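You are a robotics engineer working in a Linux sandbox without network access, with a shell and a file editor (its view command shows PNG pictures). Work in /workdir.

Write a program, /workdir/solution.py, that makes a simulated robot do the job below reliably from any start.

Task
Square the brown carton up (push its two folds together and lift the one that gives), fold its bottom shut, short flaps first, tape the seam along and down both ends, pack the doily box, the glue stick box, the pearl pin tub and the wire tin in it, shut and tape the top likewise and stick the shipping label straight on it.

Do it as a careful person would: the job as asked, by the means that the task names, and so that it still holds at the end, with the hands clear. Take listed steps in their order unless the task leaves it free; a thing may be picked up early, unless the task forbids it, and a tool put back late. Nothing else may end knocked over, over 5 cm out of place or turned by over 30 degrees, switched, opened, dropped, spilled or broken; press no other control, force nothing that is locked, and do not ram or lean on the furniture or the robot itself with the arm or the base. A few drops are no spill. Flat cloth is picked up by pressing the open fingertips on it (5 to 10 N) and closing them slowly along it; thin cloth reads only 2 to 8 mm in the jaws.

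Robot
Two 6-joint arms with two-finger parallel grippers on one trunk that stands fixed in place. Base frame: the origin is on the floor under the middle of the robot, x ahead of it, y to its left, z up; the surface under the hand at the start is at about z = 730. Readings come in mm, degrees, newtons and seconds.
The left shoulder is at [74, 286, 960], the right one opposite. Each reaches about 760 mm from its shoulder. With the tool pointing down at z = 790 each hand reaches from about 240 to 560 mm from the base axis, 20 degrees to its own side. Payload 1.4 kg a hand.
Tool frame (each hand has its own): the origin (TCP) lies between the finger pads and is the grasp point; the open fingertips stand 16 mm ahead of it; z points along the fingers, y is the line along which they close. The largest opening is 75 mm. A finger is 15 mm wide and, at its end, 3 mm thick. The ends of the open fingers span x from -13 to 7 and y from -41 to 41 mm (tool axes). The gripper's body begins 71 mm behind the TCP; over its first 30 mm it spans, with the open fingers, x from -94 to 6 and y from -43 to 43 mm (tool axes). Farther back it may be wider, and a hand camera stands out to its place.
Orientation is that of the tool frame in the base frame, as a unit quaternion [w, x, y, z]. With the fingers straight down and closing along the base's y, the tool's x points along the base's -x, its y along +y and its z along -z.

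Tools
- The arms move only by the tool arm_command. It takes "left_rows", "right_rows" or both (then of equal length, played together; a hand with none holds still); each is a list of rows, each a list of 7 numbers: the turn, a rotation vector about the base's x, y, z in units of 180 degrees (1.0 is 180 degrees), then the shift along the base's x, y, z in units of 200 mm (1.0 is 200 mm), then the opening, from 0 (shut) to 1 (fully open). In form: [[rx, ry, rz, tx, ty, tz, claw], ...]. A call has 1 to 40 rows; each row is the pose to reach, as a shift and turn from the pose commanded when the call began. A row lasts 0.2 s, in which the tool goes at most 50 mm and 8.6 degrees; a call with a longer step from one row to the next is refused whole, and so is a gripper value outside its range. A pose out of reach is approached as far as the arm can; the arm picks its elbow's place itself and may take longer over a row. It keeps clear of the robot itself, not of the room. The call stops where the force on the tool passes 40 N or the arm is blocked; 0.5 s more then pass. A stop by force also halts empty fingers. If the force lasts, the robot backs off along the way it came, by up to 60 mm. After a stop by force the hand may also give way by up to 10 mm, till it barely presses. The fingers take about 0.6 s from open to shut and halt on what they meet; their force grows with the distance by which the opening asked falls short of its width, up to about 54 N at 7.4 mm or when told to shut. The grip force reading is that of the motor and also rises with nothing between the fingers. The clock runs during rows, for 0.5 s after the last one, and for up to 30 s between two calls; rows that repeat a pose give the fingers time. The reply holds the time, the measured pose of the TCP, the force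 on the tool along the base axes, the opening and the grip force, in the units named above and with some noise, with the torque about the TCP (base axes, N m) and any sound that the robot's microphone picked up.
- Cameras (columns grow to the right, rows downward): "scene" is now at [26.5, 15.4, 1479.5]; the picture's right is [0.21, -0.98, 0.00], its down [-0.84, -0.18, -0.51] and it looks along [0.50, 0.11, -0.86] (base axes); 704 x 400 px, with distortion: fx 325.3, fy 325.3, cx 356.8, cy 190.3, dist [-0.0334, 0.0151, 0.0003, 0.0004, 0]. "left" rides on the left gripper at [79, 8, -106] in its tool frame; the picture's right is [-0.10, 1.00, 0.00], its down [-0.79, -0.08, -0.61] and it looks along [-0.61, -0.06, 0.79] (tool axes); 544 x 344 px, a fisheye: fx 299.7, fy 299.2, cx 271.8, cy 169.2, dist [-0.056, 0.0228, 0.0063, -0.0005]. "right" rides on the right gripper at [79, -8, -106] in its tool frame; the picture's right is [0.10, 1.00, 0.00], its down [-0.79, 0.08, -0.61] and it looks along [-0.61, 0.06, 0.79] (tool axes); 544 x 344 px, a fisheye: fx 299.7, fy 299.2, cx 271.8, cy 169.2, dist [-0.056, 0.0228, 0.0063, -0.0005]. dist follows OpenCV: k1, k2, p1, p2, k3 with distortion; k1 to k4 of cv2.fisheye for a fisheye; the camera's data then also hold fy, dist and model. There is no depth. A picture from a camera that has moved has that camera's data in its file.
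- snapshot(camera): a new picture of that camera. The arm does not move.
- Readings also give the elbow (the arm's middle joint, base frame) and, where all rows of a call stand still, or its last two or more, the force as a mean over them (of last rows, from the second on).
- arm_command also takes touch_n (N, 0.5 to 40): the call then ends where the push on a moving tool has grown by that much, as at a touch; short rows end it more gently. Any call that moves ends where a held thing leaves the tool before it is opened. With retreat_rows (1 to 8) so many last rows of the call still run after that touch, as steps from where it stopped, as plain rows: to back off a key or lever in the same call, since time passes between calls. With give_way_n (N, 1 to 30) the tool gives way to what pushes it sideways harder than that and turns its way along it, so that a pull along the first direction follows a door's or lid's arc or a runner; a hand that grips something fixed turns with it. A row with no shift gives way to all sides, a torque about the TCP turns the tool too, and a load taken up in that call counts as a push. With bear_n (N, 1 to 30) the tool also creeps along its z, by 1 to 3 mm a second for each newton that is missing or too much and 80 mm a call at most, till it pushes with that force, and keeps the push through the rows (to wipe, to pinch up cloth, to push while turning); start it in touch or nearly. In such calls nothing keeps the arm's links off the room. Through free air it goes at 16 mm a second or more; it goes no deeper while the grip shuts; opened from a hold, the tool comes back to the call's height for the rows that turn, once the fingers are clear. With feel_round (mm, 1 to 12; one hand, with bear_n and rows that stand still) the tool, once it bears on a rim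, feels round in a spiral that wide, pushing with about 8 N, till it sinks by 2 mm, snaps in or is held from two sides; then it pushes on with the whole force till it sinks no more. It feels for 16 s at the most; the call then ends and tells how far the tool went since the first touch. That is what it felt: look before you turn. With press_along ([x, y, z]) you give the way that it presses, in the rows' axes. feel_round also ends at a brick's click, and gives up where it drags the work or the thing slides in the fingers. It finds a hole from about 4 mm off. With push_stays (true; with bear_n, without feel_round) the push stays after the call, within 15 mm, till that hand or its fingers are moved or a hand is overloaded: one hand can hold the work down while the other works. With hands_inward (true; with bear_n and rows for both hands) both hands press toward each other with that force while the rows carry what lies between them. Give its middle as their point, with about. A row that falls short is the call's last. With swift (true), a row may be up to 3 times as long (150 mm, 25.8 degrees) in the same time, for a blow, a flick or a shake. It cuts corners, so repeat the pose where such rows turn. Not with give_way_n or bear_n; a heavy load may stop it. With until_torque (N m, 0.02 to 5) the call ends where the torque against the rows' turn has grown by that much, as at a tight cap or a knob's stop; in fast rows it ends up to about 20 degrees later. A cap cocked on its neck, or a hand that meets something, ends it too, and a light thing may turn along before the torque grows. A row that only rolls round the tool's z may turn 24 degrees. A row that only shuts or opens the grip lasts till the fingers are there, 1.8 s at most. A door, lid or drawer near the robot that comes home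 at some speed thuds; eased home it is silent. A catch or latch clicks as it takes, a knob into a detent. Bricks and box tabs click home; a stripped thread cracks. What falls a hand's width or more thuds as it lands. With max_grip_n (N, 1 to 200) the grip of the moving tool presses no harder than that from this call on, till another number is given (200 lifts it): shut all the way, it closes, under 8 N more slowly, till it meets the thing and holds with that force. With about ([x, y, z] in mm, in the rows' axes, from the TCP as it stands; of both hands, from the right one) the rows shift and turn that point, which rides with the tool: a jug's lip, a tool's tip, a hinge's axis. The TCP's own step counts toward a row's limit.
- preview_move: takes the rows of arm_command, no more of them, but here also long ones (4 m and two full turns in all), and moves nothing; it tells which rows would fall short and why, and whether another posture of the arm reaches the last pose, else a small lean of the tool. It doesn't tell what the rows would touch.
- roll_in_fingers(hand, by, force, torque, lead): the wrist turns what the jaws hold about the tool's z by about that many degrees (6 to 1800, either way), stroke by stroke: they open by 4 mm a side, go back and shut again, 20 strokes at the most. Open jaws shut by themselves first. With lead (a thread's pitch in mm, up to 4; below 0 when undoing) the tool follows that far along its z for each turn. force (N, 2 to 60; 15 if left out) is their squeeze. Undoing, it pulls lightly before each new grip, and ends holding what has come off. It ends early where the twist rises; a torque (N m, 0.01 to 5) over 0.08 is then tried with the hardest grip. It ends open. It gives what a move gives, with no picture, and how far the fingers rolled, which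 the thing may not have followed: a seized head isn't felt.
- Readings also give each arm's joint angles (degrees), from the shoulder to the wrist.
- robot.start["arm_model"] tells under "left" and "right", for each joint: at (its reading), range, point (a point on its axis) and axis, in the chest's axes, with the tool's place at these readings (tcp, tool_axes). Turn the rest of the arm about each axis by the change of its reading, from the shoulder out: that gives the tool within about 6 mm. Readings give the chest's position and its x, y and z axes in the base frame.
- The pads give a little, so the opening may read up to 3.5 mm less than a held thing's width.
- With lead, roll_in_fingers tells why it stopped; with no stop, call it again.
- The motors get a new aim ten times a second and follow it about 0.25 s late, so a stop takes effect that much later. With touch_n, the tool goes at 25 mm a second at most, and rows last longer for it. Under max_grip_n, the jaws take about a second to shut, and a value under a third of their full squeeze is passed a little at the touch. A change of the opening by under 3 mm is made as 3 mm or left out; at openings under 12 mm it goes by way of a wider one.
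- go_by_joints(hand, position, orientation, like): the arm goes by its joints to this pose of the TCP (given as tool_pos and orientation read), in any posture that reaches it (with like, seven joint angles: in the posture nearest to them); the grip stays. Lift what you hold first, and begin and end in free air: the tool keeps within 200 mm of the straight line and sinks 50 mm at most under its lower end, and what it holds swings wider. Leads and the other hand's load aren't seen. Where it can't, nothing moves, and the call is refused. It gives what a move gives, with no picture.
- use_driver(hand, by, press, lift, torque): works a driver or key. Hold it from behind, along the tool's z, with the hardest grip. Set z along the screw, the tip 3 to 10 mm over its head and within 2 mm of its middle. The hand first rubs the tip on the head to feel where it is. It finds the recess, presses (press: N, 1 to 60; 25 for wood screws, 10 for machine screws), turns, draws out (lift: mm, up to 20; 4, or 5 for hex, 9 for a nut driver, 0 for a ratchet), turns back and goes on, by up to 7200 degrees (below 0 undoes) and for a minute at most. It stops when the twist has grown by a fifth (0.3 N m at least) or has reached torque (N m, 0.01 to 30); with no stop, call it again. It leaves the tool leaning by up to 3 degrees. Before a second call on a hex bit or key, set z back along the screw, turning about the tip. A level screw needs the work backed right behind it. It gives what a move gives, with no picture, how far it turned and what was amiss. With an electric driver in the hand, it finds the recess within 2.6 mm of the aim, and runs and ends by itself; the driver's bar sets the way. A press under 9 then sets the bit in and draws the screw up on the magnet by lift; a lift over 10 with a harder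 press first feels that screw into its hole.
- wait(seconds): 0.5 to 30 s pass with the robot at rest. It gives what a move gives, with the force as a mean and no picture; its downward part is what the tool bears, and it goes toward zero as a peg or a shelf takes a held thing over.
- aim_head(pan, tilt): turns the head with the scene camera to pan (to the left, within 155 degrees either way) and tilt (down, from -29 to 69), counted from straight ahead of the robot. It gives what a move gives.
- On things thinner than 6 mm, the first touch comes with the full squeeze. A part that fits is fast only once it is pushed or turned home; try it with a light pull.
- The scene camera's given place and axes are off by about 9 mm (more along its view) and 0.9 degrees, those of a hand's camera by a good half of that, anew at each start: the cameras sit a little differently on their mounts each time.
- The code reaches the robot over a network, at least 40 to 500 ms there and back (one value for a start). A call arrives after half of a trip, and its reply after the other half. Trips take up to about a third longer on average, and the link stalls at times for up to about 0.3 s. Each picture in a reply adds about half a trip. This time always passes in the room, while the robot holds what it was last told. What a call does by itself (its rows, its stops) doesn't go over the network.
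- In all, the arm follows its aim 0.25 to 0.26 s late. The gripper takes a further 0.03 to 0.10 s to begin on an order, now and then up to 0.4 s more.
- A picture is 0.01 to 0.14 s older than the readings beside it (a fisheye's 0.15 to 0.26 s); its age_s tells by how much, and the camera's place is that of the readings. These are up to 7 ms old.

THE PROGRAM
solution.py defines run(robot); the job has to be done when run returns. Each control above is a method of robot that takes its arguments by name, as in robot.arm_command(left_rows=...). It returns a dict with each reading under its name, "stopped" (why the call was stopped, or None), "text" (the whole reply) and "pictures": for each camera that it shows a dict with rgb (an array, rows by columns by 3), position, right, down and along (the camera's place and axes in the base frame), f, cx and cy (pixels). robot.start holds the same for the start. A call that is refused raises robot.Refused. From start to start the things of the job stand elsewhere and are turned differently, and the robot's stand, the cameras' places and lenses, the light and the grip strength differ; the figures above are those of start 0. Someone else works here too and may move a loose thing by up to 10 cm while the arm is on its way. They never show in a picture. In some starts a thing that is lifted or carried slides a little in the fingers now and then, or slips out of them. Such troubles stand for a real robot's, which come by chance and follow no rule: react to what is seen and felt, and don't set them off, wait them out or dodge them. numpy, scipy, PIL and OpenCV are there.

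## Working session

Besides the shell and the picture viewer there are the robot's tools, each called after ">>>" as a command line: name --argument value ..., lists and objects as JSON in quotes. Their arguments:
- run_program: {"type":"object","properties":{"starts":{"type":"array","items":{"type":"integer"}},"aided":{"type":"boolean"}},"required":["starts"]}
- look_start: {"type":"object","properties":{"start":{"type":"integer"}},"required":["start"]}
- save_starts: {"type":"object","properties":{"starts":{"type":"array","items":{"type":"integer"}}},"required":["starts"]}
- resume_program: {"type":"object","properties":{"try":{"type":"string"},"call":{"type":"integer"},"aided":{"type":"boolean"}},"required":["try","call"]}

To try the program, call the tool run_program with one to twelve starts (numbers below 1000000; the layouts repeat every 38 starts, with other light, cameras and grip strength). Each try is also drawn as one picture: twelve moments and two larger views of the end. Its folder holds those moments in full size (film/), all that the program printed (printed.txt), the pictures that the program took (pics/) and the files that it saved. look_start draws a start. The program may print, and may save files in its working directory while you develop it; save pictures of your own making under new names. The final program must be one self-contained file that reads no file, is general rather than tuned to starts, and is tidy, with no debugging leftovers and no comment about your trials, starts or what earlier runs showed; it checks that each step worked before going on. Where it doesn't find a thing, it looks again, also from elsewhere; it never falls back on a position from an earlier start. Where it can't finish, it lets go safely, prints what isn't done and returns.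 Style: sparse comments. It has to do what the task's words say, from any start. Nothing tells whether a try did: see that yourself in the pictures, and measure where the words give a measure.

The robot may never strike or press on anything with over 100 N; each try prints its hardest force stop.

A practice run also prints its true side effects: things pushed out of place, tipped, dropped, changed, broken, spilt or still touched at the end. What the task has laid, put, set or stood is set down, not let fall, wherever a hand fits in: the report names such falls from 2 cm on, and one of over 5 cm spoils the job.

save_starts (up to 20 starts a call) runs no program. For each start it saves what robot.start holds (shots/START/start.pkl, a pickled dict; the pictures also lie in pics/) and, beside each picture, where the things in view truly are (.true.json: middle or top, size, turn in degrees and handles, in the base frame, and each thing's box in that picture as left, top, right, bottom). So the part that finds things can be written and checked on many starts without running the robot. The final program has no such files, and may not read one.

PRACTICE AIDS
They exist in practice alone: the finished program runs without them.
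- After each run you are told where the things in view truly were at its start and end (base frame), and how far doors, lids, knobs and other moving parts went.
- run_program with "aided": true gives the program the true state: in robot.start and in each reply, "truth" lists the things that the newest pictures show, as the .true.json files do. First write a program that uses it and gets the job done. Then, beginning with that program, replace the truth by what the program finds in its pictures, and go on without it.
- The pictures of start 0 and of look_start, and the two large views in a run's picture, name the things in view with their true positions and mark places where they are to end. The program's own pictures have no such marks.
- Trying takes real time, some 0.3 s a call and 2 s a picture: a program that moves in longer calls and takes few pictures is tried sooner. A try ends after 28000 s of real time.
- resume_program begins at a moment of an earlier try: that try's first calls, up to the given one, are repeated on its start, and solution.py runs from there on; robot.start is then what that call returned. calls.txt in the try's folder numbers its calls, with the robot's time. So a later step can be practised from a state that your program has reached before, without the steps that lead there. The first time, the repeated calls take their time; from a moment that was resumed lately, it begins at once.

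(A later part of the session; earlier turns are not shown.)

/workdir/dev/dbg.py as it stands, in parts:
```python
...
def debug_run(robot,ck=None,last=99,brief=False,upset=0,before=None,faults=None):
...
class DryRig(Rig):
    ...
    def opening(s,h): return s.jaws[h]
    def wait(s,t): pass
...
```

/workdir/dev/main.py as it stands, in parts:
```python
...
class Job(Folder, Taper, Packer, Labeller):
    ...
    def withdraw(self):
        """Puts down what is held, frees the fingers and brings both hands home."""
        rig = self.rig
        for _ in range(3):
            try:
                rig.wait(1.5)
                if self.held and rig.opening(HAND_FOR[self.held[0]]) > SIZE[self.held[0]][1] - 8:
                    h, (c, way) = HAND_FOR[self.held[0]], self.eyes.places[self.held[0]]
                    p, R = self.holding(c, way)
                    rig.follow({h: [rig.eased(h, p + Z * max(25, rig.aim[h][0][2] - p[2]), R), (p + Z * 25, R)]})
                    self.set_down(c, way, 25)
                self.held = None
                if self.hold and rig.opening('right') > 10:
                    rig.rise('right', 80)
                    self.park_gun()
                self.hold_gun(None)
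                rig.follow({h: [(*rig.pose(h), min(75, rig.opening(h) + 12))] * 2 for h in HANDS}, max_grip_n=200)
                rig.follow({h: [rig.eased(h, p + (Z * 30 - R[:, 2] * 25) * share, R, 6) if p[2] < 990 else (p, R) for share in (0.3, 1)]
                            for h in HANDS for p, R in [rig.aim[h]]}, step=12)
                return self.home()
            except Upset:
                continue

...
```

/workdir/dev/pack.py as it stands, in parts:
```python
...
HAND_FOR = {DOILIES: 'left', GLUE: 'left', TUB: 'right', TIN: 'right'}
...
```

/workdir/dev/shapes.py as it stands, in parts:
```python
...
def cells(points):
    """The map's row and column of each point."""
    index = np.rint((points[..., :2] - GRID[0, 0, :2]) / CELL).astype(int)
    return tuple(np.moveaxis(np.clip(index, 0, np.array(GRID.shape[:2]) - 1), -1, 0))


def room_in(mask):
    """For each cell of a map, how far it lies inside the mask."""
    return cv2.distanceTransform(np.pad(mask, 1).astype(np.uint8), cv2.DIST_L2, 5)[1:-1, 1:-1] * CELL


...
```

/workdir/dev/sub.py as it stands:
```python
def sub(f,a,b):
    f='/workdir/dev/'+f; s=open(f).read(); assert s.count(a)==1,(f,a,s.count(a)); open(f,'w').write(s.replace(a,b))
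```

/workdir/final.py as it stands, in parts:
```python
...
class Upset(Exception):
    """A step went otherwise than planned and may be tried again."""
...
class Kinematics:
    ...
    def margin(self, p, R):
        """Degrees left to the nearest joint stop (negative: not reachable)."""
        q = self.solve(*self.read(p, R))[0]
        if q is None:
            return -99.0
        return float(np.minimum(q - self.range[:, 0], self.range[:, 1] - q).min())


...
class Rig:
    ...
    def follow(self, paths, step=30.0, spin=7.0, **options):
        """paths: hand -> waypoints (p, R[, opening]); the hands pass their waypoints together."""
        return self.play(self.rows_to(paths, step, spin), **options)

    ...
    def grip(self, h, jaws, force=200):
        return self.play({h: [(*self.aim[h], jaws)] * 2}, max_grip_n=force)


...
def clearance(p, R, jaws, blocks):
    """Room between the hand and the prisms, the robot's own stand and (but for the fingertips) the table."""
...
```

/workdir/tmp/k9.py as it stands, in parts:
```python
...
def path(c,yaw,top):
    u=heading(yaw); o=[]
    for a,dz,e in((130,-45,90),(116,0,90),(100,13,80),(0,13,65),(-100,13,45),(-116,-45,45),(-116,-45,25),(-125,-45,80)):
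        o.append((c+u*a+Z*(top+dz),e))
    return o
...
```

```bash
cd /workdir/dev; cat pack.py
```

```text
from tape import *

HAND_FOR = {DOILIES: 'left', GLUE: 'left', TUB: 'right', TIN: 'right'}
# In the carton: the middle along and across, the height of the bed, and the hand's pitch and roll.
BED = {GLUE: (-24, 37, FLOOR, -3, 18), DOILIES: (-32, -20, FLOOR, -3, -8),
       TIN: (-66, -16, FLOOR + 32, -4, -3), TUB: (-11, -16, FLOOR + 32, -2, -3)}
OFF_CENTRE = {GLUE: (17, 6, -5), DOILIES: (25,), TUB: (0,), TIN: (0,)}
GRIP_HEIGHT = {GLUE: 23, DOILIES: 30, TUB: 29, TIN: 24}
UPRIGHT, ANY_PITCH = (-3, 2, 7), (-25, -15, -3, *range(5, 51, 5), 53, 56, 58, 60, 61)


def wide(name):
    return min(75, SIZE[name][1] + 22)


def paper_on(view, c, yaw):
    """The largest pale patch on the shut carton's top: its turn against the carton, and its size in labels."""
    top = np.stack(np.meshgrid(np.arange(-96, 97), np.arange(-68, 69), [LOW + 2]), -1)[:, :, 0]
    px = view.cam.project(c + top @ turn(Z, yaw).T).astype(np.float32)
    pale = cv2.remap(view.cam.warmth, px[..., 0], px[..., 1], cv2.INTER_LINEAR) < 0.6
    rims = cv2.findContours(cv2.morphologyEx(pale.astype(np.uint8), cv2.MORPH_OPEN, np.ones((5, 5))), cv2.RETR_EXTERNAL, cv2.CHAIN_APPROX_NONE)[0]
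    if not rims:
        return 0.0, 0.0
    rim = max(rims, key=cv2.contourArea)
    return wrap(cv2.minAreaRect(rim)[2], 90), cv2.contourArea(rim) / (114 * 76)


class Packer(Dragger):
    held = None  # the item in a hand: its name, and its middle and axes in the tool's frame
    stowed = None  # the item last set down in the carton
    retrievals = ()  # the items tried for after a fall into the carton

    def grasps(self, name, c, yaw, pitches, blocks):
        """The hand's poses for taking an item at this place among these prisms, the best first."""
        kin = self.rig.kin[HAND_FOR[name]]
        ahead = bearing(c - kin.base)
        found = []
        for way, pitch in product(ahead + np.arange(-90, 91, 15) if name in ROUND else (yaw, yaw + 180), pitches):
            R = down(way, pitch)
            height = max(GRIP_HEIGHT[name], np.interp(pitch, (31, 58, 60, 61), (0, 27, 29.5, 32)))  # the camera clears the table
            offsets = (-2, *range(-7, -26, -3)) if pitch > 15 else OFF_CENTRE[name]
            for off in offsets:
                p = c + heading(way) * off + Z * height
                margin = kin.margin(p, R)
                spare = heading(ahead) * (12 if pitch < 50 else 0)  # a stretched arm isn't where it reads
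                if margin > 5 and kin.margin(p + Z * 45 + spare, R) > 2:
                    room = min(clearance(p + Z * up, R, wide(name), blocks) for up in (0, 45))
                    if room > 3:
                        short = offsets[0] - off  # a round thing that is pinched before its middle springs away
                        found.append((min(margin, 18) + 2 * min(room, 14) - abs(pitch + 3) / 2 - abs(wrap(way - ahead)) / 30
                                      - (2.5 if pitch > 15 else 1) * short - 2.5 * (name in ROUND) * max(0, short - 5)
                                      - np.interp(pitch, (58, 60, 61), (0, 8, 16)), p - Z * np.interp(pitch, (56, 61), (0, 5)), R))
                        break
        return [g[1:] for g in sorted(found, key=lambda g: -g[0])]

    def take(self, name, p, R):
        rig, h = self.rig, HAND_FOR[name]
        c, yaw = self.eyes.places[name]
        high = max(170, self.eyes.blocks(POSTER)[:, 6].max() + 20)
        low, trust = (np.interp(-R[2, 2], (0.6, 0.9), ends) for ends in ((36, 45), (0.3, 0.75)))
        rig.follow({h: [(*rig.eased(h, above(p, high), R), 75), rig.eased(h, above(p, 90), R, 6), (p + Z * low, R)]}, step=40, spin=8)
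        seen, turned = self.eyes.confirm(h, name, trust)
        T = turn(Z, 0 if name in ROUND else turned - yaw)
        self.pick(name, seen, seen + T @ (p - c), T @ R, 7)

    def pick(self, name, seen, p, R, slack):
        """From just above this pose, closes the hand on an item and lifts it."""
        rig, h = self.rig, HAND_FOR[name]
        aim = p + rig.lag(h) * [1, 1, 0]
        force = 12 if R[2, 2] < -0.66 else 32  # a stretched arm feigns touches
        if not rig.feel(h, [(aim + Z * 35, R, wide(name)), (aim, R, wide(name))], force, 7):
            rig.settle(h, p, step=4, touch_n=force)
        if rig.pose(h)[0][2] > p[2] + slack:
            raise Upset(f'the hand met something over the {name}')
        rig.grip(h, 0, 7)
        rig.grip(h, 0, 18)
        if not -8 < rig.opening(h) - SIZE[name][1] < 4:
            raise Upset(f"the {name} isn't in the fingers")
        p, R = rig.pose(h)
        self.eyes.places[name] = seen, bearing(R[:, 1]) - 90
        self.held = name, R.T @ (seen + Z * SIZE[name][2] / 2 - p) * [1, 0, 1], R.T @ turn(Z, self.eyes.places[name][1])
        rig.move(h, p + Z * 25, R, step=12, carrying=True)

    def holding(self, c, yaw):
        """The hand's pose with the held item standing at this place."""
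        name, middle, frame_in_hand = self.held
        R = turn(Z, yaw) @ frame_in_hand.T
        return c + Z * SIZE[name][2] / 2 - R @ middle, R

    def headroom(self, goal):
        """The least height at which the held item gets to a pose of the hand, or None."""
        name, middle, frame_in_hand = self.held
        h = HAND_FOR[name]
        blocks = self.eyes.blocks(name)
        base = block(0, 0, *SIZE[name][:2], *[-SIZE[name][2] / 2] * 2) @ frame_in_hand.T + middle
        start = self.rig.aim[h][0] - Z * 25, self.rig.aim[h][1]
        for up in (25, 50, 75, 95):
            way = [(p + Z * up, R) for p, R in (blend(start, goal, t) for t in np.linspace(0, 1, 9))]
            if all(self.rig.kin[h].margin(p, R) > 1 and clearance(p, R, SIZE[name][1], blocks) > 3
                   and gaps(p + base @ R.T, blocks).min() > 6 for p, R in way[1:]):
                return up
        return None

    def spot(self, room, later):
        """A place (c, yaw, height on the way) for the held item, where it can best be taken from among the later prisms."""
        name = self.held[0]
        kin, blocks = self.rig.kin[HAND_FOR[name]], self.eyes.blocks(name)
        here, spots = self.eyes.places[name][0], []
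        for c in GRID[::4, ::4][room[::4, ::4] > SIZE[name][1] / 2 + 10]:
            reach = np.linalg.norm((c - kin.base)[:2])
            for aside in (0, -30, 30, -60, 60) if 230 < reach < 660 else ():
                yaw = bearing(c - kin.base) + aside
                free = room[cells(footprint(prisms(name, c, yaw), 30))].min()
                if free > 8:
                    spots.append((np.linalg.norm(c - here) / 5 + 2 * max(0, reach - 500) + 2 * max(0, 290 - c[0])
                                  + 2 * max(0, 32 - free) + abs(aside) / 4, c, yaw))
        usable = []
        for _, c, yaw in sorted(spots, key=lambda s: s[0])[:800]:
            p, R = self.holding(c, yaw)
            if kin.margin(p, R) > 6 and clearance(p + Z * 10, R, wide(name), blocks) > 5 and (up := self.headroom((p, R))):
                usable.append((c, yaw, up))
                if self.grasps(name, c, yaw, UPRIGHT, later):
                    return usable[-1]
                if len(usable) > 40:
                    break
        return usable[0] if usable else None

    def set_down(self, c, yaw, up):
        rig, name = self.rig, self.held[0]
        h = HAND_FOR[name]
        p, R = self.holding(c, yaw)
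        rig.follow({h: [(rig.aim[h][0] + Z * (up - 25), rig.aim[h][1]), (p + Z * up, R), (p + Z * 22, R)]}, step=25, carrying=True)
        rig.feel(h, [(p - Z * 3, R)], 6, 9, 4)
        rig.grip(h, wide(name))
        self.held = None
        self.eyes.places[name] = c, yaw
        rig.rise(h, 120)

    def relocate(self, name, avoid, later):
        """Moves an item to bare table outside the prisms to avoid; returns whether it could."""
        eyes = self.eyes
        eyes.survey([name])
        c, yaw = eyes.places[name]
        own = gaps(GRID, prisms(name, c, yaw)) < 32
        room = room_in((eyes.bare | own & eyes.extent) & (gaps(GRID, np.vstack([avoid, eyes.blocks(name)])) > 10))
        ways = self.grasps(name, c, yaw, ANY_PITCH, eyes.blocks(name))
        if not ways:
            return False
        self.take(name, *ways[0])
        spot = self.spot(room, later)
        self.set_down(*spot or (*eyes.places[name], 25))
        self.home(HAND_FOR[name])
        return spot is not None

    def draw_out(self, name):
        """Draws an item that can't be picked up well to where it can; returns whether it could."""
        blocks = self.eyes.blocks(name)
        c, yaw = self.eyes.places[name]
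        u, v = (axis * np.sign(axis[0]) * (side / 2 - 12) for axis, side in zip(axes(yaw), SIZE[name]))
        for pitches, off in product((UPRIGHT, ANY_PITCH[::2]), (0 * Z, u, -u, u + v)):
            if plan := self.drag_plan(name, c + off + Z * SIZE[name][2],
                                      lambda *at: self.grasps(name, *at, pitches, blocks), blocks):
                self.drag(name, *plan)
                self.home()
                return True
        return False

    def stow(self, c, yaw, check):
        """Lowers the held item into the open carton."""
        rig = self.rig
        name, middle, frame_in_hand = self.held
        h = HAND_FOR[name]
        u, v = axes(yaw)
        along, across, bed, pitch, roll = BED[name]
        R = turn(u, roll) @ down(yaw, pitch)
        along += OFF_CENTRE[name][0] - np.clip(-np.dot(frame_in_hand[:, 0], middle), min(OFF_CENTRE[name]), OFF_CENTRE[name][0])
        low = np.abs((R @ frame_in_hand)[2]) @ vec(*SIZE[name]) / 2
        p = c + u * along + v * across + Z * (bed + low) - R @ middle

        def over(height):
            aside = v * across * np.interp(height, (0, 20, 130), (0, -0.1, -0.9))
            aside -= u * np.dot(p - c, u) * np.interp(height, (0, 60), (0, 0.12))
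            lean = turn(u, roll * np.interp(height, (35, 130), (1, 0)))
            return rig.eased(h, p + Z * height + aside, lean @ down(yaw, pitch * np.interp(height, (45, 100), (1, 0))), 6)

        top = 190 - bed
        rig.follow({h: [rig.eased(h, rig.aim[h][0] * [1, 1, 0] + Z * (p[2] + top + 10), rig.aim[h][1]), over(top)]}, carrying=True)
        check()
        rig.follow({h: [over(height) for height in (150, 130, 100, 70, 45)]}, step=14, carrying=True)
        p = p + rig.lag(h) * [0.7, 0.7, 0]
        rig.feel(h, [over(height) for height in (25, 12, -4)], 8, 16)
        if rig.pose(h)[0][2] > p[2] + 14:
            rig.follow({h: [over(height) for height in (45, 70, 100, 130, top)]}, step=20, carrying=True)
            raise Upset(f'the {name} caught on something in the carton')
        rig.grip(h, SIZE[name][1] + 8)
        self.held, self.stowed = None, name
        rig.follow({h: [over(height) for height in (20, 45, 70, 100, 130, top)]}, step=20)

    def look_in(self, h, c, yaw):
        self.rig.move(h, *self.rig.eased(h, c + Z * 215 - heading(yaw) * 40, down(yaw), 6), 75, step=40)
        return self.eyes.view(h)

    def packed(self, name, c, yaw):
        """Whether the hand's camera shows the item in the carton."""
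        view = self.look_in(HAND_FOR[name], c, yaw)
        self.home()
        inside = c + block(0, 0, LENGTH, WIDTH, FLOOR, SHORT_HEIGHT) @ turn(Z, yaw).T
        colour, pts = PARTS[name][0]
        return view.inside(colour, inside)[0] > 0.15 * view.inside(colour, c + pts)[2]

    def retrieve(self, name, c, yaw):
        """Takes up again an item that has fallen into the carton; returns whether it could."""
        rig, h = self.rig, HAND_FOR[name]
        self.retrievals += (name,)
        view, found = self.look_in(h, c, yaw), []
        lens = view.cam.p
        for bed in FLOOR + vec(0, 22, 32)[:1 if name == GLUE else 3]:
            view.cam.p = lens - Z * bed
            found.append((*view.locate(name, lambda at: gaps(at, prisms(FOOT, c, yaw)) < 0), bed))
        worth, x, bed = max(found, key=lambda f: f[0] - f[2] / 400)
        seen, walls, ways = vec(*x[:2], TABLE + bed), prisms(WALLS, c, yaw), []
        for way, pitch, roll, off in product(yaw + np.arange(-30, 211, 15) if name in ROUND else (x[2], x[2] + 180),
                                             range(-24, 25, 8), range(-18, 19, 6), (0,) if name in ROUND else range(-36, 37, 12)):
            p, R = seen + heading(way) * off + Z * GRIP_HEIGHT[name], down(way, pitch, roll)
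            if abs(wrap(way - yaw)) < 90 and min(rig.kin[h].margin(p + Z * up, R) for up in (0, 100)) > 3:
                room = min(clearance(p + Z * up, R, wide(name), walls) for up in (0, 40, 80, 120))
                ways.append((min(room, 8) - (abs(pitch) + abs(roll) + abs(off - OFF_CENTRE[name][0]) / 4) / 8, room, p, R))
        _, room, p, R = max(ways, key=lambda w: w[0], default=(0, -99, 0, 0))
        trace('retrieve', worth, x, bed, room, p, R[:, 2] if ways else 0)
        if worth < 0.4 or room < -3 or self.retrievals.count(name) > 3:
            self.home()
            return False
        rig.follow({h: [(*rig.eased(h, p + Z * 170, R, 4), wide(name)), (p + Z * 100, R), (p + Z * 45, R)]}, step=14)
        self.pick(name, seen, p, R, 16)
        return True


class Labeller(Hands):
    def pinch(self, centre, way, pitch):
        """The left hand's pose, jaws above each other, on the near end of a label that points this way."""
        u, v = axes(way)
        R = down(way + 40, pitch) @ turn(Z, 90)
        return centre - u * 44 - v * 15 - R[:, 2] * 13, R

    def take_label(self):
        """Returns the hand's pitch, and its pose in the label's frame."""
        rig, eyes = self.rig, self.eyes
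        c, yaw = eyes.places[LABEL]
        pitch = max(range(64, 50, -3), key=lambda pitch: min(rig.kin['left'].margin(*self.pinch(c + Z * 75, yaw + 90, pitch)), 8))
        p, R = self.pinch(c + Z * 75, yaw + 90, pitch)
        ahead = heading(yaw + 130)
        rig.follow({'left': [(*rig.eased('left', p - ahead * 70 + Z * 90, R), 50), (p - ahead * 50 + Z * 20, R)]}, step=40, spin=8)
        c, yaw = eyes.confirm('left', LABEL, 0.4)
        p, R = self.pinch(c + Z * 75, yaw + 90, pitch)
        rig.move('left', p - ahead * 25 + Z * 5, R, 26, step=8)
        rig.move('left', p + rig.lag('left'), step=5, touch_n=10)
        rig.grip('left', 0)
        u, T = heading(yaw + 90), turn(Z, yaw + 90)
        p, R = rig.pose('left')
        hold = T.T @ (p - c - Z * 75) * [1, 1, 0] + Z * 13 * math.cos(math.radians(pitch)), T.T @ R
        rig.follow({'left': [(p + Z * up - u * back, R) for up, back in ((8, 20), (28, 60), (110, 70))]}, step=8)
        return hold

    def lay_label(self, c, yaw, hold):
        """Lays the held label on the carton's top, far end first, and pins it with the right hand."""
        rig = self.rig
        u, v = axes(yaw)
        T = turn(Z, yaw)
        middle = c - v * 22 + Z * (LOW + BOARD / 2)
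        p, R = middle + T @ hold[0] + Z * 7 - u * 10 - v * 4, T @ hold[1]
        upright_hand = down(yaw + 90, 12, 12)

        def finger(along, across, up, force=0):
            tip = middle + u * along + v * across + Z * up
            return *self.press('right', tip - upright_hand[:, 2] * 16, upright_hand, -Z * force, tip), 0

        rig.follow({'left': [rig.eased('left', p + Z * 125 + u * 20, R, 6), (p + Z * 80 + u * 20, R)]}, step=25)
        rig.follow({'left': [(p + Z * up + u * ahead, R) for up, ahead in ((60, 14), (40, 8), (20, 2), (2, 0))]}, step=8)
        rig.follow({'right': [finger(60, -20, 110), finger(28, 0, 25)]}, step=40)
        rig.move('right', *finger(28, 0, 4, 5), step=6)
        self.bear('right', 8)
        back = -heading(yaw + 40)
        rig.follow({'left': [(p + Z * 5, R, 12)] * 2})
        rig.follow({'left': [(p + back * away + Z * up, R) for away, up in ((15, 6), (40, 8), (70, 50))]}, step=6)

        def holder(up, force=0):
            R, tip = down(yaw, 32, -40), middle - u * 80 + v * 75 + Z * up
            return *self.press('left', tip - R[:, 2] * 16, R, -Z * force, tip), 0

        rig.follow({'left': [(p + back * 60 + v * 90 + Z * 90, R), holder(70), holder(15)]})
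        rig.move('left', *holder(6, 12), step=6)
        self.bear('left', 12)
        level = np.dot(rig.pose('right')[0] + upright_hand[:, 2] * 16 - middle, Z)
        path = []
        for across in (0, -15, 15, -30, 30):
            for along in (52, -52):
                path += [finger(0, across, level + 8), finger(0, across, level, 5), finger(along, across, level, 5),
                         finger(along, across, level + 8)]
        rig.follow({'right': [finger(28, 0, level + 8), *path, finger(0, 0, 50)]}, step=14)
        rig.follow({'left': [holder(40)]})
```

```bash
cd /workdir/runs; for f in 1[2-5][0-9]_*/log.txt; do grep -H -E '^!!.*(held thing left|slipped)' $f | sed -E 's/\/log.txt:!!//; s/Upset stopped in row [0-9]+ //; s/: the held thing left the tool; the commanded pose is now the measured one//' | cut -c1-120; done; echo; grep -l TILT 1[2-5][0-9]_*/log.txt | while read f; do echo $f $(grep -E "locate (glue|doily|pearl|wire).*TILT" $f | sed -E 's/@([0-9]+) locate (\w+).*worth ([0-9.]+).*TILT ([0-9]+).*/\1:\2:\3:\4/' | head -4); done; ls -d 1[2-5][0-9]_* | wc -l
```

```text
126_start4002 #535 (right hand) take_gun:94<return_gun:248
126_start4004 #403 (right hand) stow:172<pack:235
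126_start4009 #320 (left hand) stow:172<pack:235
128_start4012 #88 (left hand) take:71<relocate:138
128_start4012 #214 (right hand) take_gun:94<park:168
128_start4014 #433 (right hand) take_gun:94<tape_seam:189
128_start4016 #451 (right hand) lay_gun:134<park_gun:183
128_start4018 #465 (right hand) take_gun:94<tape_seam:189
128_start4019 #186 (left hand) take:71<relocate:138
130_start4019 #245 (right hand) set_down:121<relocate:140
131_start4019 #519 (left hand) stow:175<pack:235
132_start4027 #185 (right hand) set_down:121<relocate:140
132_start4032 #474 (right hand) take_gun:94<park:168
132_start4032 #489 (right hand) carry_gun:110<park:169
132_start4034 #347 (right hand) stow:175<pack:235
134_start4041 #456 (left hand) pick:77<retrieve:229
135_start4043 #185 (left hand) set_down:127<relocate:146
135_start4048 #351 (right hand) stow:182<pack:241
135_start4050 #255 (right hand) take_gun:95<tape_seam:190
136_start4054 #216 (right hand) pick:77<take:60
140_start4060 #540 (right hand) take_gun:95<return_gun:252
140_start4061 #287 (left hand) stow:184<pack:241
140_start4064 #212 (right hand) take_gun:95<park:168
140_start4066 #186 (right hand) set_down:129<relocate:148
142_start5022 #215 (right hand) tape:173<tape_seam:191
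142_start5022 #334 (left hand) stow:184<pack:241
148_start5022 #321 (right hand) set_down:131<relocate:150
150_start7002 #256 (right hand) take_gun:95<tape_seam:190
150_start7002 #359 (left hand) stow:187<pack:241
150_start7002 #488 (left hand) stow:187<pack:241
150_start7002 #539 (right hand) stow:187<pack:241
150_start7004 #545 (right hand) take_gun:95<return_gun:252

126_start4004/log.txt 410:wire:0.90:180
132_start4032/log.txt
133_start4036/log.txt
133_start4037/log.txt 415:doily:0.87:26 440:wire:0.00:85
133_start4038/log.txt
133_start4040/log.txt
134_start4041/log.txt 442:doily:0.93:27 450:doily:0.96:27 450:doily:0.94:27 450:doily:0.91:27
140_start4066/log.txt 193:wire:0.86:180 194:wire:0.86:180 348:wire:0.87:180
150_start7002/log.txt 366:glue:0.84:93 367:glue:0.84:93 377:glue:0.85:93 378:glue:0.85:93
124
```

```bash
cd /workdir/dev; sed -n 175,477p core.py
```

```text
        T = spin(error[9:])
        return WORKPLACE + T @ (p - WORKPLACE) + error[6:9], T @ R

    def read(self, p, R):
        """What the motors have to be told for the tool to come to this pose."""
        T = spin(self.error[9:]).T
        p, R = WORKPLACE + T @ (p - WORKPLACE - self.error[6:9]), T @ R
        q = self.solve(p, R)[0]
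        if q is None:
            return p, R
        q = q - self.error[:6]
        return self.forward(q - self.droop(q) - np.degrees(self.torque(q, *self.load) / STIFFNESS))[:2]

    def within(self, p, R):
        """The place, drawn back if it lies a little beyond the stretched arm."""
        out = unit((p - self.base) * [1, 1, 0])
        for back in range(20):
            q = self.solve(*self.read(p - out * back, R))[0]
            if q is not None and q[2] > self.stretched:
                return p - out * back
        return p

    def command(self, p, R):
        """What to tell the motors for a pose; the tool is turned as far as the wrist's stops need it."""
        p, R = self.read(self.within(p, R), R)
        for _ in range(8):
            q = self.solve(p, R)[0]
            if q is None:
                raise Short('out of reach')
            allowed = np.r_[q[:3], np.clip(q[3:], self.range[3:, 0] + 1.5, self.range[3:, 1] - 1.5)]
            if np.abs(allowed - q).max() < 0.5:
                break
            R = self.forward(allowed)[1]
        return p, R

    def between(self, a, b, t):
        """A pose on the way from a to b; a wide turn takes the way of the joints, which keeps it off their stops."""
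        p, R = blend(a, b, t)
        if angle(b[1] @ a[1].T) > 90:
            first, last = self.solve(*a[:2])[0], self.solve(*b[:2])[0]
            if first is not None and last is not None:
                R = self.forward(first + (last - first) * t)[1]
        return p, R

    def pressing(self, p, R, force, at=None):
        """The pose to command so that the soft joints push with this force while the tool is at (p, R)."""
        q = self.solve(p, R)[0]
        if q is None:
            return p, R
        torque = self.levers(q, p if at is None else at) @ force / 1000
        return self.forward(q + np.degrees(torque / STIFFNESS) + FLEX * torque)[:2]

    def margin(self, p, R):
        """Degrees left to the nearest joint stop (negative: not reachable)."""
        q = self.solve(*self.read(p, R))[0]
        if q is None:
            return -99.0
        return float(np.minimum(q - self.range[:, 0], self.range[:, 1] - q).min())


class Camera:
    """A picture with its lens and its pose (columns of R: right, down, along)."""

    def __init__(self, pic, name=None):
        self.name = name
        self.rgb = np.asarray(pic['rgb'])
        self.p = np.array(pic['position'], float)
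        self.R = Rot.from_matrix(np.column_stack([pic['right'], pic['down'], pic['along']])).as_matrix()
        self.given = self.p, self.R
        self.K = np.array([[pic['f'], 0, pic['cx']], [0, pic.get('fy', pic['f']), pic['cy']], [0, 0, 1.0]])
        self.dist = np.array(pic.get('dist', np.zeros(5)), float)
        self.fisheye = pic.get('model') == 'fisheye'

    def project(self, pts):
        pts = np.asarray(pts, float)
        c = (pts.reshape(-1, 3) - self.p) @ self.R
        k = self.dist
        if self.fisheye:
            r = np.hypot(c[:, 0], c[:, 1]) + 1e-9
            t = np.minimum(np.arctan2(r, c[:, 2]), 1.5)
            xy = c[:, :2] * (t * np.polyval([k[3], k[2], k[1], k[0], 1], t * t) / r)[:, None]
        else:
            x, y = (c[:, :2] / np.maximum(c[:, 2:], 1.0)).T
            s = x * x + y * y
            g = 1 + k[0] * s + k[1] * s * s + k[4] * s ** 3
            xy = np.column_stack([x * g + 2 * k[2] * x * y + k[3] * (s + 2 * x * x),
                                  y * g + k[2] * (s + 2 * y * y) + 2 * k[3] * x * y])
        return (xy * self.K.diagonal()[:2] + self.K[:2, 2]).reshape(pts.shape[:-1] + (2,))

    def rays(self, px):
        px = np.asarray(px, float)
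        if self.fisheye:
            xy = (px.reshape(-1, 2) - self.K[:2, 2]) / self.K.diagonal()[:2]
            r = np.linalg.norm(xy, axis=1) + 1e-9
            t = r.copy()
            for _ in range(12):
                t = r / np.polyval([*self.dist[3::-1], 1], t * t)
            d = np.column_stack([xy * (np.sin(t) / r)[:, None], np.cos(t)])
        else:
            xy = cv2.undistortPoints(px.reshape(-1, 1, 2), self.K, self.dist).reshape(-1, 2)
            d = np.column_stack([xy, np.ones(len(xy))])
            d /= np.linalg.norm(d, axis=1)[:, None]
        return (d @ self.R.T).reshape(px.shape[:-1] + (3,))

    def on_plane(self, px, z):
        d = self.rays(px)
        return self.p + d * ((z - self.p[2]) / d[..., 2])[..., None]


def blend(a, b, t):
    return a[0] + (b[0] - a[0]) * t, Rot.from_rotvec(rotvec(b[1] @ a[1].T) * t).as_matrix() @ a[1]


def nearest(path, p, R):
    """The pose on a path that is closest to the given one."""
    poses = [blend(a, b, t) for a, b in zip(path, path[1:]) for t in np.linspace(0, 1, 21)]
    return min(poses, key=lambda q: np.sum((q[0] - p) ** 2) + angle(q[1] @ R.T) ** 2)


class Rig:
    """Both arms, driven by absolute poses (p, R) with the opening in mm."""

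    def __init__(self, robot):
        self.robot = robot
        self.state = robot.start
        chest = np.array(robot.start['chest position'])
        self.kin = {h: Kinematics(robot.start['arm_model'][h], chest) for h in HANDS}
        self.order = {h: self.reading(h) for h in HANDS}
        self.aim = {h: self.pose(h) for h in HANDS}
        self.jaws = {h: 75.0 if self.opening(h) > 70 else self.opening(h) for h in HANDS}
        self.lens_error = {name: np.zeros(6) for name in ('scene', *HANDS)}
        self.heard = ''
        self.mount = {}
        for h in HANDS:
            cam, (p, R) = Camera(robot.start['pictures'][h], h), self.reading(h)
            self.mount[h] = R.T @ (cam.p - p), R.T @ cam.R

    def reading(self, h):
        w, x, y, z = self.state[h + '_orientation']
        return np.array(self.state[h + '_tool_pos']), Rot.from_quat([x, y, z, w]).as_matrix()

    def pose(self, h):
        return self.kin[h].true(*self.reading(h))

    def opening(self, h):
        return self.state[h + '_opening']

    def force(self, h):
        return np.array(self.state.get(h + '_mean force', self.state[h + '_ft_force']))

    def snap(self, name):
        if name in HANDS:
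            self.wait(0.5)
        cam = Camera(self.robot.snapshot(camera=name)['pictures'][name], name)
        cam.p, cam.R = self.viewpoint(cam, self.lens_error[name])
        return cam

    def viewpoint(self, cam, lens_error, arm_error=None):
        """Where a picture was truly taken from."""
        p, R = cam.given
        if cam.name in HANDS:
            at, turned = self.mount[cam.name]
            p, R = self.kin[cam.name].true(p - R @ turned.T @ at, R @ turned.T, arm_error)
            p, R = p + R @ at, R @ turned
        return p + R @ lens_error[:3], R @ spin(lens_error[3:])

    def wait(self, seconds):
        self.state = self.robot.wait(seconds=seconds)

    def play(self, tracks, carrying=False, **options):
        """tracks: hand -> one (p, R, opening) a row. Returns whether it ended at a touch that was asked for."""
        count = len(next(iter(tracks.values())))
        first = stops = 0
        while first < count:
            rows, orders = {}, {}
            for h, track in tracks.items():
                p0, R0 = last = self.order[h]
                orders[h] = []
                for p, R, jaws in track[first:first + 40]:
                    goal = self.kin[h].command(p, R)
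                    size = max(np.linalg.norm(goal[0] - last[0]) / 49.5, angle(goal[1] @ last[1].T) / 8.5)
                    last = blend(last, goal, 1 / size) if size > 1 else goal
                    orders[h].append((*last, jaws))
                rows[h + '_rows'] = [[*map(float, rotvec(R @ R0.T) / math.pi), *map(float, (p - p0) / 200),
                                      float(np.clip(jaws / 75, 0, 1))] for p, R, jaws in orders[h]]
            lead = {h: self.order[h][0] - self.reading(h)[0] for h in tracks}
            self.state = self.robot.arm_command(**rows, **options)
            self.heard += str(self.state.get('heard', ''))
            short = [text for key, text in self.state.items() if 'out of reach' in key]
            why = self.state['stopped'] or ' '.join(short)
            touched = 'as much as was asked' in why
            row = re.search(r'row (\d+)', why)
            played = min(int(row[1]), 40) if row else 40
            for h, track in tracks.items():
                done = [(*self.aim[h], self.jaws[h])] + track[first:first + played]
                told = [self.order[h]] + orders[h][:played]
                self.aim[h], self.jaws[h], self.order[h] = done[-1][:2], done[-1][2], told[-1][:2]
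                if self.state['stopped']:
                    self.aim[h], self.order[h] = nearest(done[-4:], *self.pose(h)), nearest(told[-4:], *self.reading(h))
                    aside = self.reading(h)[0] - self.order[h][0]
                    gave_way = np.clip(aside - np.clip(aside, -7, 7), -10, 10)
                    self.aim[h], self.order[h] = ((p + gave_way, R) for p, R in (self.aim[h], self.order[h]))
                elif short:
                    self.aim[h], self.order[h] = (nearest(way[-2:], p + lead[h], R)
                                                  for way, (p, R) in ((done, self.pose(h)), (told, self.reading(h))))
            for h in HANDS:
                if 'now the measured one' in why and (h in tracks or h + ' hand' in why):
                    self.aim[h], self.order[h] = self.pose(h), self.reading(h)
            if touched:
                return True
            miss = re.search(r'short by ([\d.]+) mm', why)
            if not why:
                first += 40
            elif stops < 6 and (float(miss[1]) < 10 if miss else 'held thing left' in why and not carrying):
                rest = {h: track[min(first + played, count) - (not miss):] for h, track in tracks.items()}
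                if not all(rest.values()):
                    break
                onward = self.rows_to({h: track[:1] for h, track in rest.items()}, 20.0, 6.0)
                tracks = {h: onward[h] + rest[h][1:] for h in rest}
                first, count, stops = 0, len(next(iter(tracks.values()))), stops + 1
            else:
                raise (Short if short else Upset)(why)
        return False

    def rows_to(self, paths, step, spin):
        tracks = {h: [] for h in paths}
        last = {h: (*self.aim[h], self.jaws[h]) for h in paths}
        for points in zip(*paths.values()):
            goal = {h: (np.array(w[0], float), w[1], w[2] if len(w) > 2 else last[h][2]) for h, w in zip(paths, points)}
            n = 1
            for h in paths:
                halfway = self.kin[h].between(last[h], goal[h], 0.5)[1]
                turned = angle(halfway @ last[h][1].T) + angle(goal[h][1] @ halfway.T)
                n = max(n, math.ceil(max(np.linalg.norm(goal[h][0] - last[h][0]) / step, turned / spin) - 1e-6))
            for h in paths:
                tracks[h] += [(*self.kin[h].between(last[h], goal[h], k / n), last[h][2] + (goal[h][2] - last[h][2]) * k / n)
                              for k in range(1, n + 1)]
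            last = goal
        return tracks

    def follow(self, paths, step=30.0, spin=7.0, **options):
        """paths: hand -> waypoints (p, R[, opening]); the hands pass their waypoints together."""
        return self.play(self.rows_to(paths, step, spin), **options)

    def move(self, h, p=None, R=None, jaws=None, **options):
        goal = (self.aim[h][0] if p is None else p, self.aim[h][1] if R is None else R,
                self.jaws[h] if jaws is None else jaws)
        return self.follow({h: [goal]}, **options)

    def feel(self, h, path, force, near, step=5.0):
        """Follows a path till the tool touches. Friction can feign a touch, so one not near the end has to repeat itself."""
        for _ in range(4):
            was = self.pose(h)[0]
            touched = self.follow({h: path}, step=step, touch_n=force)
            at = self.pose(h)[0]
            if not touched or at[2] - path[-1][0][2] < near or np.linalg.norm(at - was) < 2.5:
                break
            path = path[-1:]
        return touched

    def eased(self, h, p, R, margin=14):
        """The pose, with the fingers swung away from the shoulder as far as the joints need it."""
        kin = self.kin[h]
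        out = unit((p - kin.base) * [1, 1, 0])
        for back in range(0, 200, 15):
            at = p - out * back
            best = max((turn(cross(out, Z), deg) @ R for deg in range(0, 46, 5)), key=lambda R: min(kin.margin(at, R), margin))
            if kin.margin(at, best) > 2:
                return at, best
        return p, R

    def rise(self, h, height, aside=(0, 0, 0), **options):
        """Straight up at first, then eased."""
        p, R = self.aim[h]
        return self.follow({h: [(p + Z * min(height, 30), R), self.eased(h, p + Z * height + aside, R)]}, **options)

    def home(self, *hands):
        """Brings the hands out of the way, and pins their commanded poses there, which stops have left uncertain."""
        away = [h for h in hands or HANDS if np.linalg.norm(self.aim[h][0] - HOME[h][0]) > 5]
        if away:
            self.follow({h: [self.eased(h, p + Z * max(0, 1000 - p[2]), R), HOME[h]] for h in away for p, R in [self.aim[h]]},
                        step=45, spin=8)
        for h in away:
            p, R = self.order[h]
            with suppress(self.robot.Refused):
                self.state = self.robot.go_by_joints(hand=h, position=p.tolist(), like=self.state[h + '_joint angles'],
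                                                     orientation=np.roll(Rot.from_matrix(R).as_quat(), 1).tolist())

    def shift(self, h, by, **options):
        return self.move(h, self.aim[h][0] + by, **options)

    def lag(self, h):
        """What to add to a goal so that the joints' friction leaves the tool on it."""
        return np.clip(self.aim[h][0] - self.pose(h)[0], -10, 10) * 0.7

    def settle(self, h, p, **options):
        """Makes up for what the joints' friction has left of the way to p."""
        miss = np.clip(p - self.pose(h)[0], -9, 9)
        if np.abs(miss).max() > 2:
            self.shift(h, miss * 0.9, **options)

    def grip(self, h, jaws, force=200):
        return self.play({h: [(*self.aim[h], jaws)] * 2}, max_grip_n=force)
```

```bash
cd /workdir/dev; python3 - <<'E'
from sub import sub
sub('main.py',"""        for _ in range(3):
            try:
                rig.wait(1.5)""","""        for back in (25, 0, -20):
            try:
                rig.wait(1.5)""")
sub('main.py',"(Z * 30 - R[:, 2] * 25) * share","(Z * 30 - R[:, 2] * back) * share")
sub('pack.py',"""        rig.grip(h, 0, 18)
        if not -8""","""        rig.grip(h, 0, 18)
        if name not in ROUND and abs(rig.opening(h) - SIZE[name][2]) < 5 and seen[2] == TABLE:
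            self.topple(name)
            raise Upset(f'the {name} stood on its side')
        if not -8""")
sub('pack.py',"""    def holding(self, c, yaw):""","""    def topple(self, name):
        \"\"\"Pushes a box that stands on its side between the fingers over, to where there is more room.\"\"\"
        rig, h = self.rig, HAND_FOR[name]
        p, R = rig.aim[h]
        p = p * [1, 1, 0] + Z * (TABLE + SIZE[name][1] - 12 - 16 * R[2, 2])
        blocks, inside = self.eyes.blocks(name), room_in(self.eyes.extent)
        way = max((R[:, 1] * 60, R[:, 1] * -60),
                  key=lambda way: min(clearance(p + way, R, 75, blocks), inside[cells(p + way)] - 30, rig.kin[h].margin(p + way, R)))
        rig.grip(h, 75)
        rig.follow({h: [(p, R), (p + way, R)]}, step=8)

    def holding(self, c, yaw):""")
E
grep "^==" /workdir/runs/150_start7002/log.txt | cut -c1-80; sed -n 355,368p /workdir/runs/150_start7002/calls.txt | cut -c1-120
cat > /workdir/solution.py <<'E'
import sys; sys.path.insert(0,'/workdir/dev')
from dbg import *
def run(robot): debug_run(robot,'150_7002/7',last=7,upset=359)
E
```

```text
== 0 finding the things call 0 t0 | c[352, -16, 732] y-63 t0 lw=2
== 1 squaring the carton up call 66 t94 | c[352, -16, 732] y-63 t0 lw=2
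== 2 standing the carton up call 150 t270 | c[363, 2, 732] y-81 t0 lw=84
== 3 folding the bottom shut call 164 t300 | c[345, -92, 846] y-44 t90 lw=80
== 4 getting the tape gun ready call 201 t378 | c[354, -102, 846] y-44 t90 bbf=5
== 5 taping the bottom call 247 t468 | c[354, -102, 846] y-44 t90 bbf=50 fbf=53 
== 6 turning the carton over call 325 t644 | c[353, -104, 846] y-43 t90 bbf=90 f
== 7 packing the glue stick box call 349 t701 | c[407, 51, 777] y-45 t90 bbf=90 
== 8 packing the doily box call 478 t934 | c[399, 51, 777] y-47 t90 bbf=90 fbf=9
== 9 packing the wire tin call 529 t1033 | c[399, 51, 777] y-47 t90 bbf=90 fbf=9
== 10 packing the pearl pin tub call 564 t1103 | c[399, 51, 777] y-47 t90 bbf=90
== 11 folding the top shut call 584 t1146 | c[399, 51, 777] y-47 t90 bbf=90 fbf=
== 12 taping the top call 643 t1270 | c[482, 3, 777] y-45 t90 bbf=90 btf=53 fbf=
== 13 sticking the label on call 703 t1413 | c[482, 3, 777] y-45 t90 bbf=90 btf=
== 14 putting the tape gun back call 741 t1505 | c[479, 0, 777] y-48 t90 bbf=90 
== done call 757 t1534 c[479, 0, 777] y-48 t90 bbf=90 btf=90 fbf=90 ftf=90 lbf=9
355 712.2 s arm_command
356 715.3 s arm_command
357 716.6 s arm_command
358 718.1 s arm_command
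359 720.5 s arm_command
360 723.0 s wait
361 724.3 s arm_command
362 726.4 s arm_command
363 729.8 s arm_command
364 730.8 s go_by_joints
365 731.2 s snapshot
366 731.9 s snapshot
367 732.6 s snapshot
368 739.0 s arm_command
```

>>> resume_program --try "150_start7002" --call 359 --aided true

```text
start 7002: the program ran to its end; ended at 942 s after 123 calls; force stops 0; side effects: none; picture: runs/151_start7002/film.png
truly, at the start (base frame, mm): brown carton middle [352.0, -16.0, 732.0], turned -63.0 degrees; doily box middle [326.0, 185.0, 746.0], turned 142.0 degrees; brown carton inside top [317.0, -34.0, 803.0], turned -63.0 degrees; glue stick box middle [262.0, 298.0, 741.0], turned -101.0 degrees; pearl pin tub middle [581.0, -236.0, 747.0], turned 35.0 degrees; wire tin middle [682.0, -313.0, 743.0], turned -10.0 degrees; shipping label middle [494.0, 233.0, 805.0], turned -94.0 degrees; teal tape gun middle [485.0, -448.0, 759.0], turned 21.0 degrees; brown carton left wall middle [339.0, 10.0, 738.0], turned to 2.0 degrees (shut 90.0, open 0.0); brown carton left top flap middle [408.0, 46.0, 738.0], turned to 0.0 degrees (shut 90.0, open 0.0); brown carton left bottom flap middle [270.0, -25.0, 738.0], turned to 0.0 degrees (shut 90.0, open 0.0); brown carton front top flap middle [425.0, 21.0, 732.0], turned to 0.0 degrees (shut 90.0, open 0.0); brown carton front bottom flap middle [280.0, -54.0, 732.0], turned to 0.0 degrees (shut 90.0, open 0.0); label feeder middle [520.0, 232.0, 767.0], turned -94.0 degrees; brown carton right bottom flap middle [361.0, -203.0, 734.0], turned to -0.0 degrees (shut 90.0, open 0.0); brown carton back wall middle [416.0, -141.0, 741.0], turned to 178.0 degrees (shut 90.0, open 0.0)
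truly, at the end (base frame, mm): brown carton middle [407.0, 51.0, 777.0], turned -45.0 degrees; doily box middle [385.0, 285.0, 746.0], turned -117.0 degrees; brown carton inside top [357.0, 0.0, 738.0], turned -45.0 degrees; glue stick box middle [384.0, 27.0, 748.0], turned 137.0 degrees; pearl pin tub middle [555.0, -267.0, 747.0], turned 32.0 degrees; wire tin middle [461.0, -316.0, 743.0], turned -26.0 degrees; shipping label middle [494.0, 233.0, 805.0], turned -94.0 degrees; doily ruffle middle [249.0, 539.0, 769.0], turned 31.0 degrees; doily ruffle middle [167.0, 523.0, 769.0], turned -16.0 degrees; ribbon bow middle [355.0, 559.0, 762.0], turned 101.0 degrees; doily ruffle middle [233.0, 623.0, 769.0], turned -110.0 degrees; pick board middle [241.0, 581.0, 743.0], turned -79.0 degrees; doily ruffle middle [151.0, 607.0, 769.0], turned -157.0 degrees; doily ruffle middle [316.0, 639.0, 769.0], turned -63.0 degrees; teal tape gun middle [508.0, -453.0, 759.0], turned 56.0 degrees; brown carton left top flap middle [286.0, 69.0, 855.0], turned to 0.0 degrees (shut 90.0, open 0.0)
truly, parts that move: brown carton left wall turns from 90 (shut) to 0 (open) degrees: 2 at the start, 2 to 135 on the way, 87.3 at the end; brown carton left top flap turns from 90 (shut) to 0 (open) degrees: 0 at the start, 0 to 0 on the way, 0 at the end; brown carton left bottom flap turns from 90 (shut) to 0 (open) degrees: 0 at the start, -4.9 to 98.8 on the way, 89.8 at the end; brown carton front top flap turns from 90 (shut) to 0 (open) degrees: 0 at the start, -1.4 to 2.9 on the way, 0.5 at the end; brown carton front bottom flap turns from 90 (shut) to 0 (open) degrees: 0 at the start, -0.1 to 90.5 on the way, 90.2 at the end; brown carton right bottom flap turns from 90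 (shut) to 0 (open) degrees: -0 at the start, -0 to 162 on the way, 89.8 at the end; brown carton back wall turns from 90 (shut) to 0 (open) degrees: 178 at the start, 45 to 178 on the way, 92.7 at the end; brown carton back bottom flap turns from 90 (shut) to 0 (open) degrees: 0 at the start, -1.4 to 90.4 on the way, 90.1 at the end
) withdraw:38<attempt:18
  #390 topple:96<pick:78  L [315.4 281.3 758.4] F[-0.3  1.6  1.5] o75.0   {'left hand out of reach, approached as far as the arm can': "row 9 (row 9: the arm would meet the robot's body; short by 3.0 mm and 0.0 degrees)"}
  #391 topple:96<pick:78  L [315.4 281.2 758.4] F[0.7 0.6 1.7] o75.0   {'left hand out of reach, approached as far as the arm can': "row 1 (row 1: the arm would meet the robot's body; short by 12.0 mm and 0.0 degrees)"}
!! #391 Upset row 1 (row 1: the arm would meet the robot's body; short by 12.0 mm and 0.0 degrees) topple:96<pick:78
  #394 withdraw:38<attempt:18  L [315.4 281.4 759.1] F[ 0.7  0.3 -1.2] o75.0 R [ 272.4 -431.5  996.6] F[ 0.5 -0.5  0.1] o47.9   {'left hand out of reach, approached as far as the arm can': "row 1 (row 1: the arm would meet the robot's body; short by 7.0 mm and 0.0 degrees)"}
  #395 withdraw:38<attempt:18  L [315.5 281.4 759.1] F[ 1.1  0.2 -0.8] o75.0 R [ 272.4 -431.5  996.6] F[-0.1  0.4  0.9] o47.9   {'left hand out of reach, approached as far as the arm can': "row 1 (row 1: the arm would meet the robot's body; short by 14.0 mm and 0.0 degrees)"}
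!! #395 Upset row 1 (row 1: the arm would meet the robot's body; short by 14.0 mm and 0.0 degrees) withdraw:38<attempt:18
  #398 withdraw:38<attempt:18  L [315.6 281.2 760. ] F[ 0.7  0.6 -1.7] o75.0 R [ 272.3 -431.5  996.6] F[-0.5  0.3  0.1] o59.9   {'left hand out of reach, approached as far as the arm can': "row 1 (row 1: the arm would meet the robot's body; short by 8.0 mm and 0.0 degrees)"}
  #399 withdraw:38<attempt:18  L [315.6 281.2 760. ] F[ 1.2 -0.1 -1.3] o75.0 R [ 272.3 -431.5  996.6] F[-0.5 -0.4  0. ] o59.9   {'left hand out of reach, approached as far as the arm can': "row 1 (row 1: the arm would meet the robot's body; short by 18.0 mm and 0.0 degrees)"}
!! #399 Upset row 1 (row 1: the arm would meet the robot's body; short by 18.0 mm and 0.0 degrees) withdraw:38<attempt:18
!! #410 Upset the glue stick box has moved confirm:136<take:62
!! #426 Upset the glue stick box stood on its side pick:79<take:64
  #457 stow:201<pack:241  L [276.5 218.7 890.5] F[ 0.6 -0.9 -0.6] o30.5  stopped in row 5 (left hand): the held thing left the tool; the commanded pose is now the measured one 
!! #457 Upset stopped in row 5 (left hand): the held thing left the tool; the commanded pose is now the measured one stow:201<pack:241
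== 8 packing the doily box call 482 t942 | c[407, 51, 777] y-45 t90 bbf=90 fbf=90 lbf=90 lw=87 rbf=90 | glue -3,38,18 y2 t0
```

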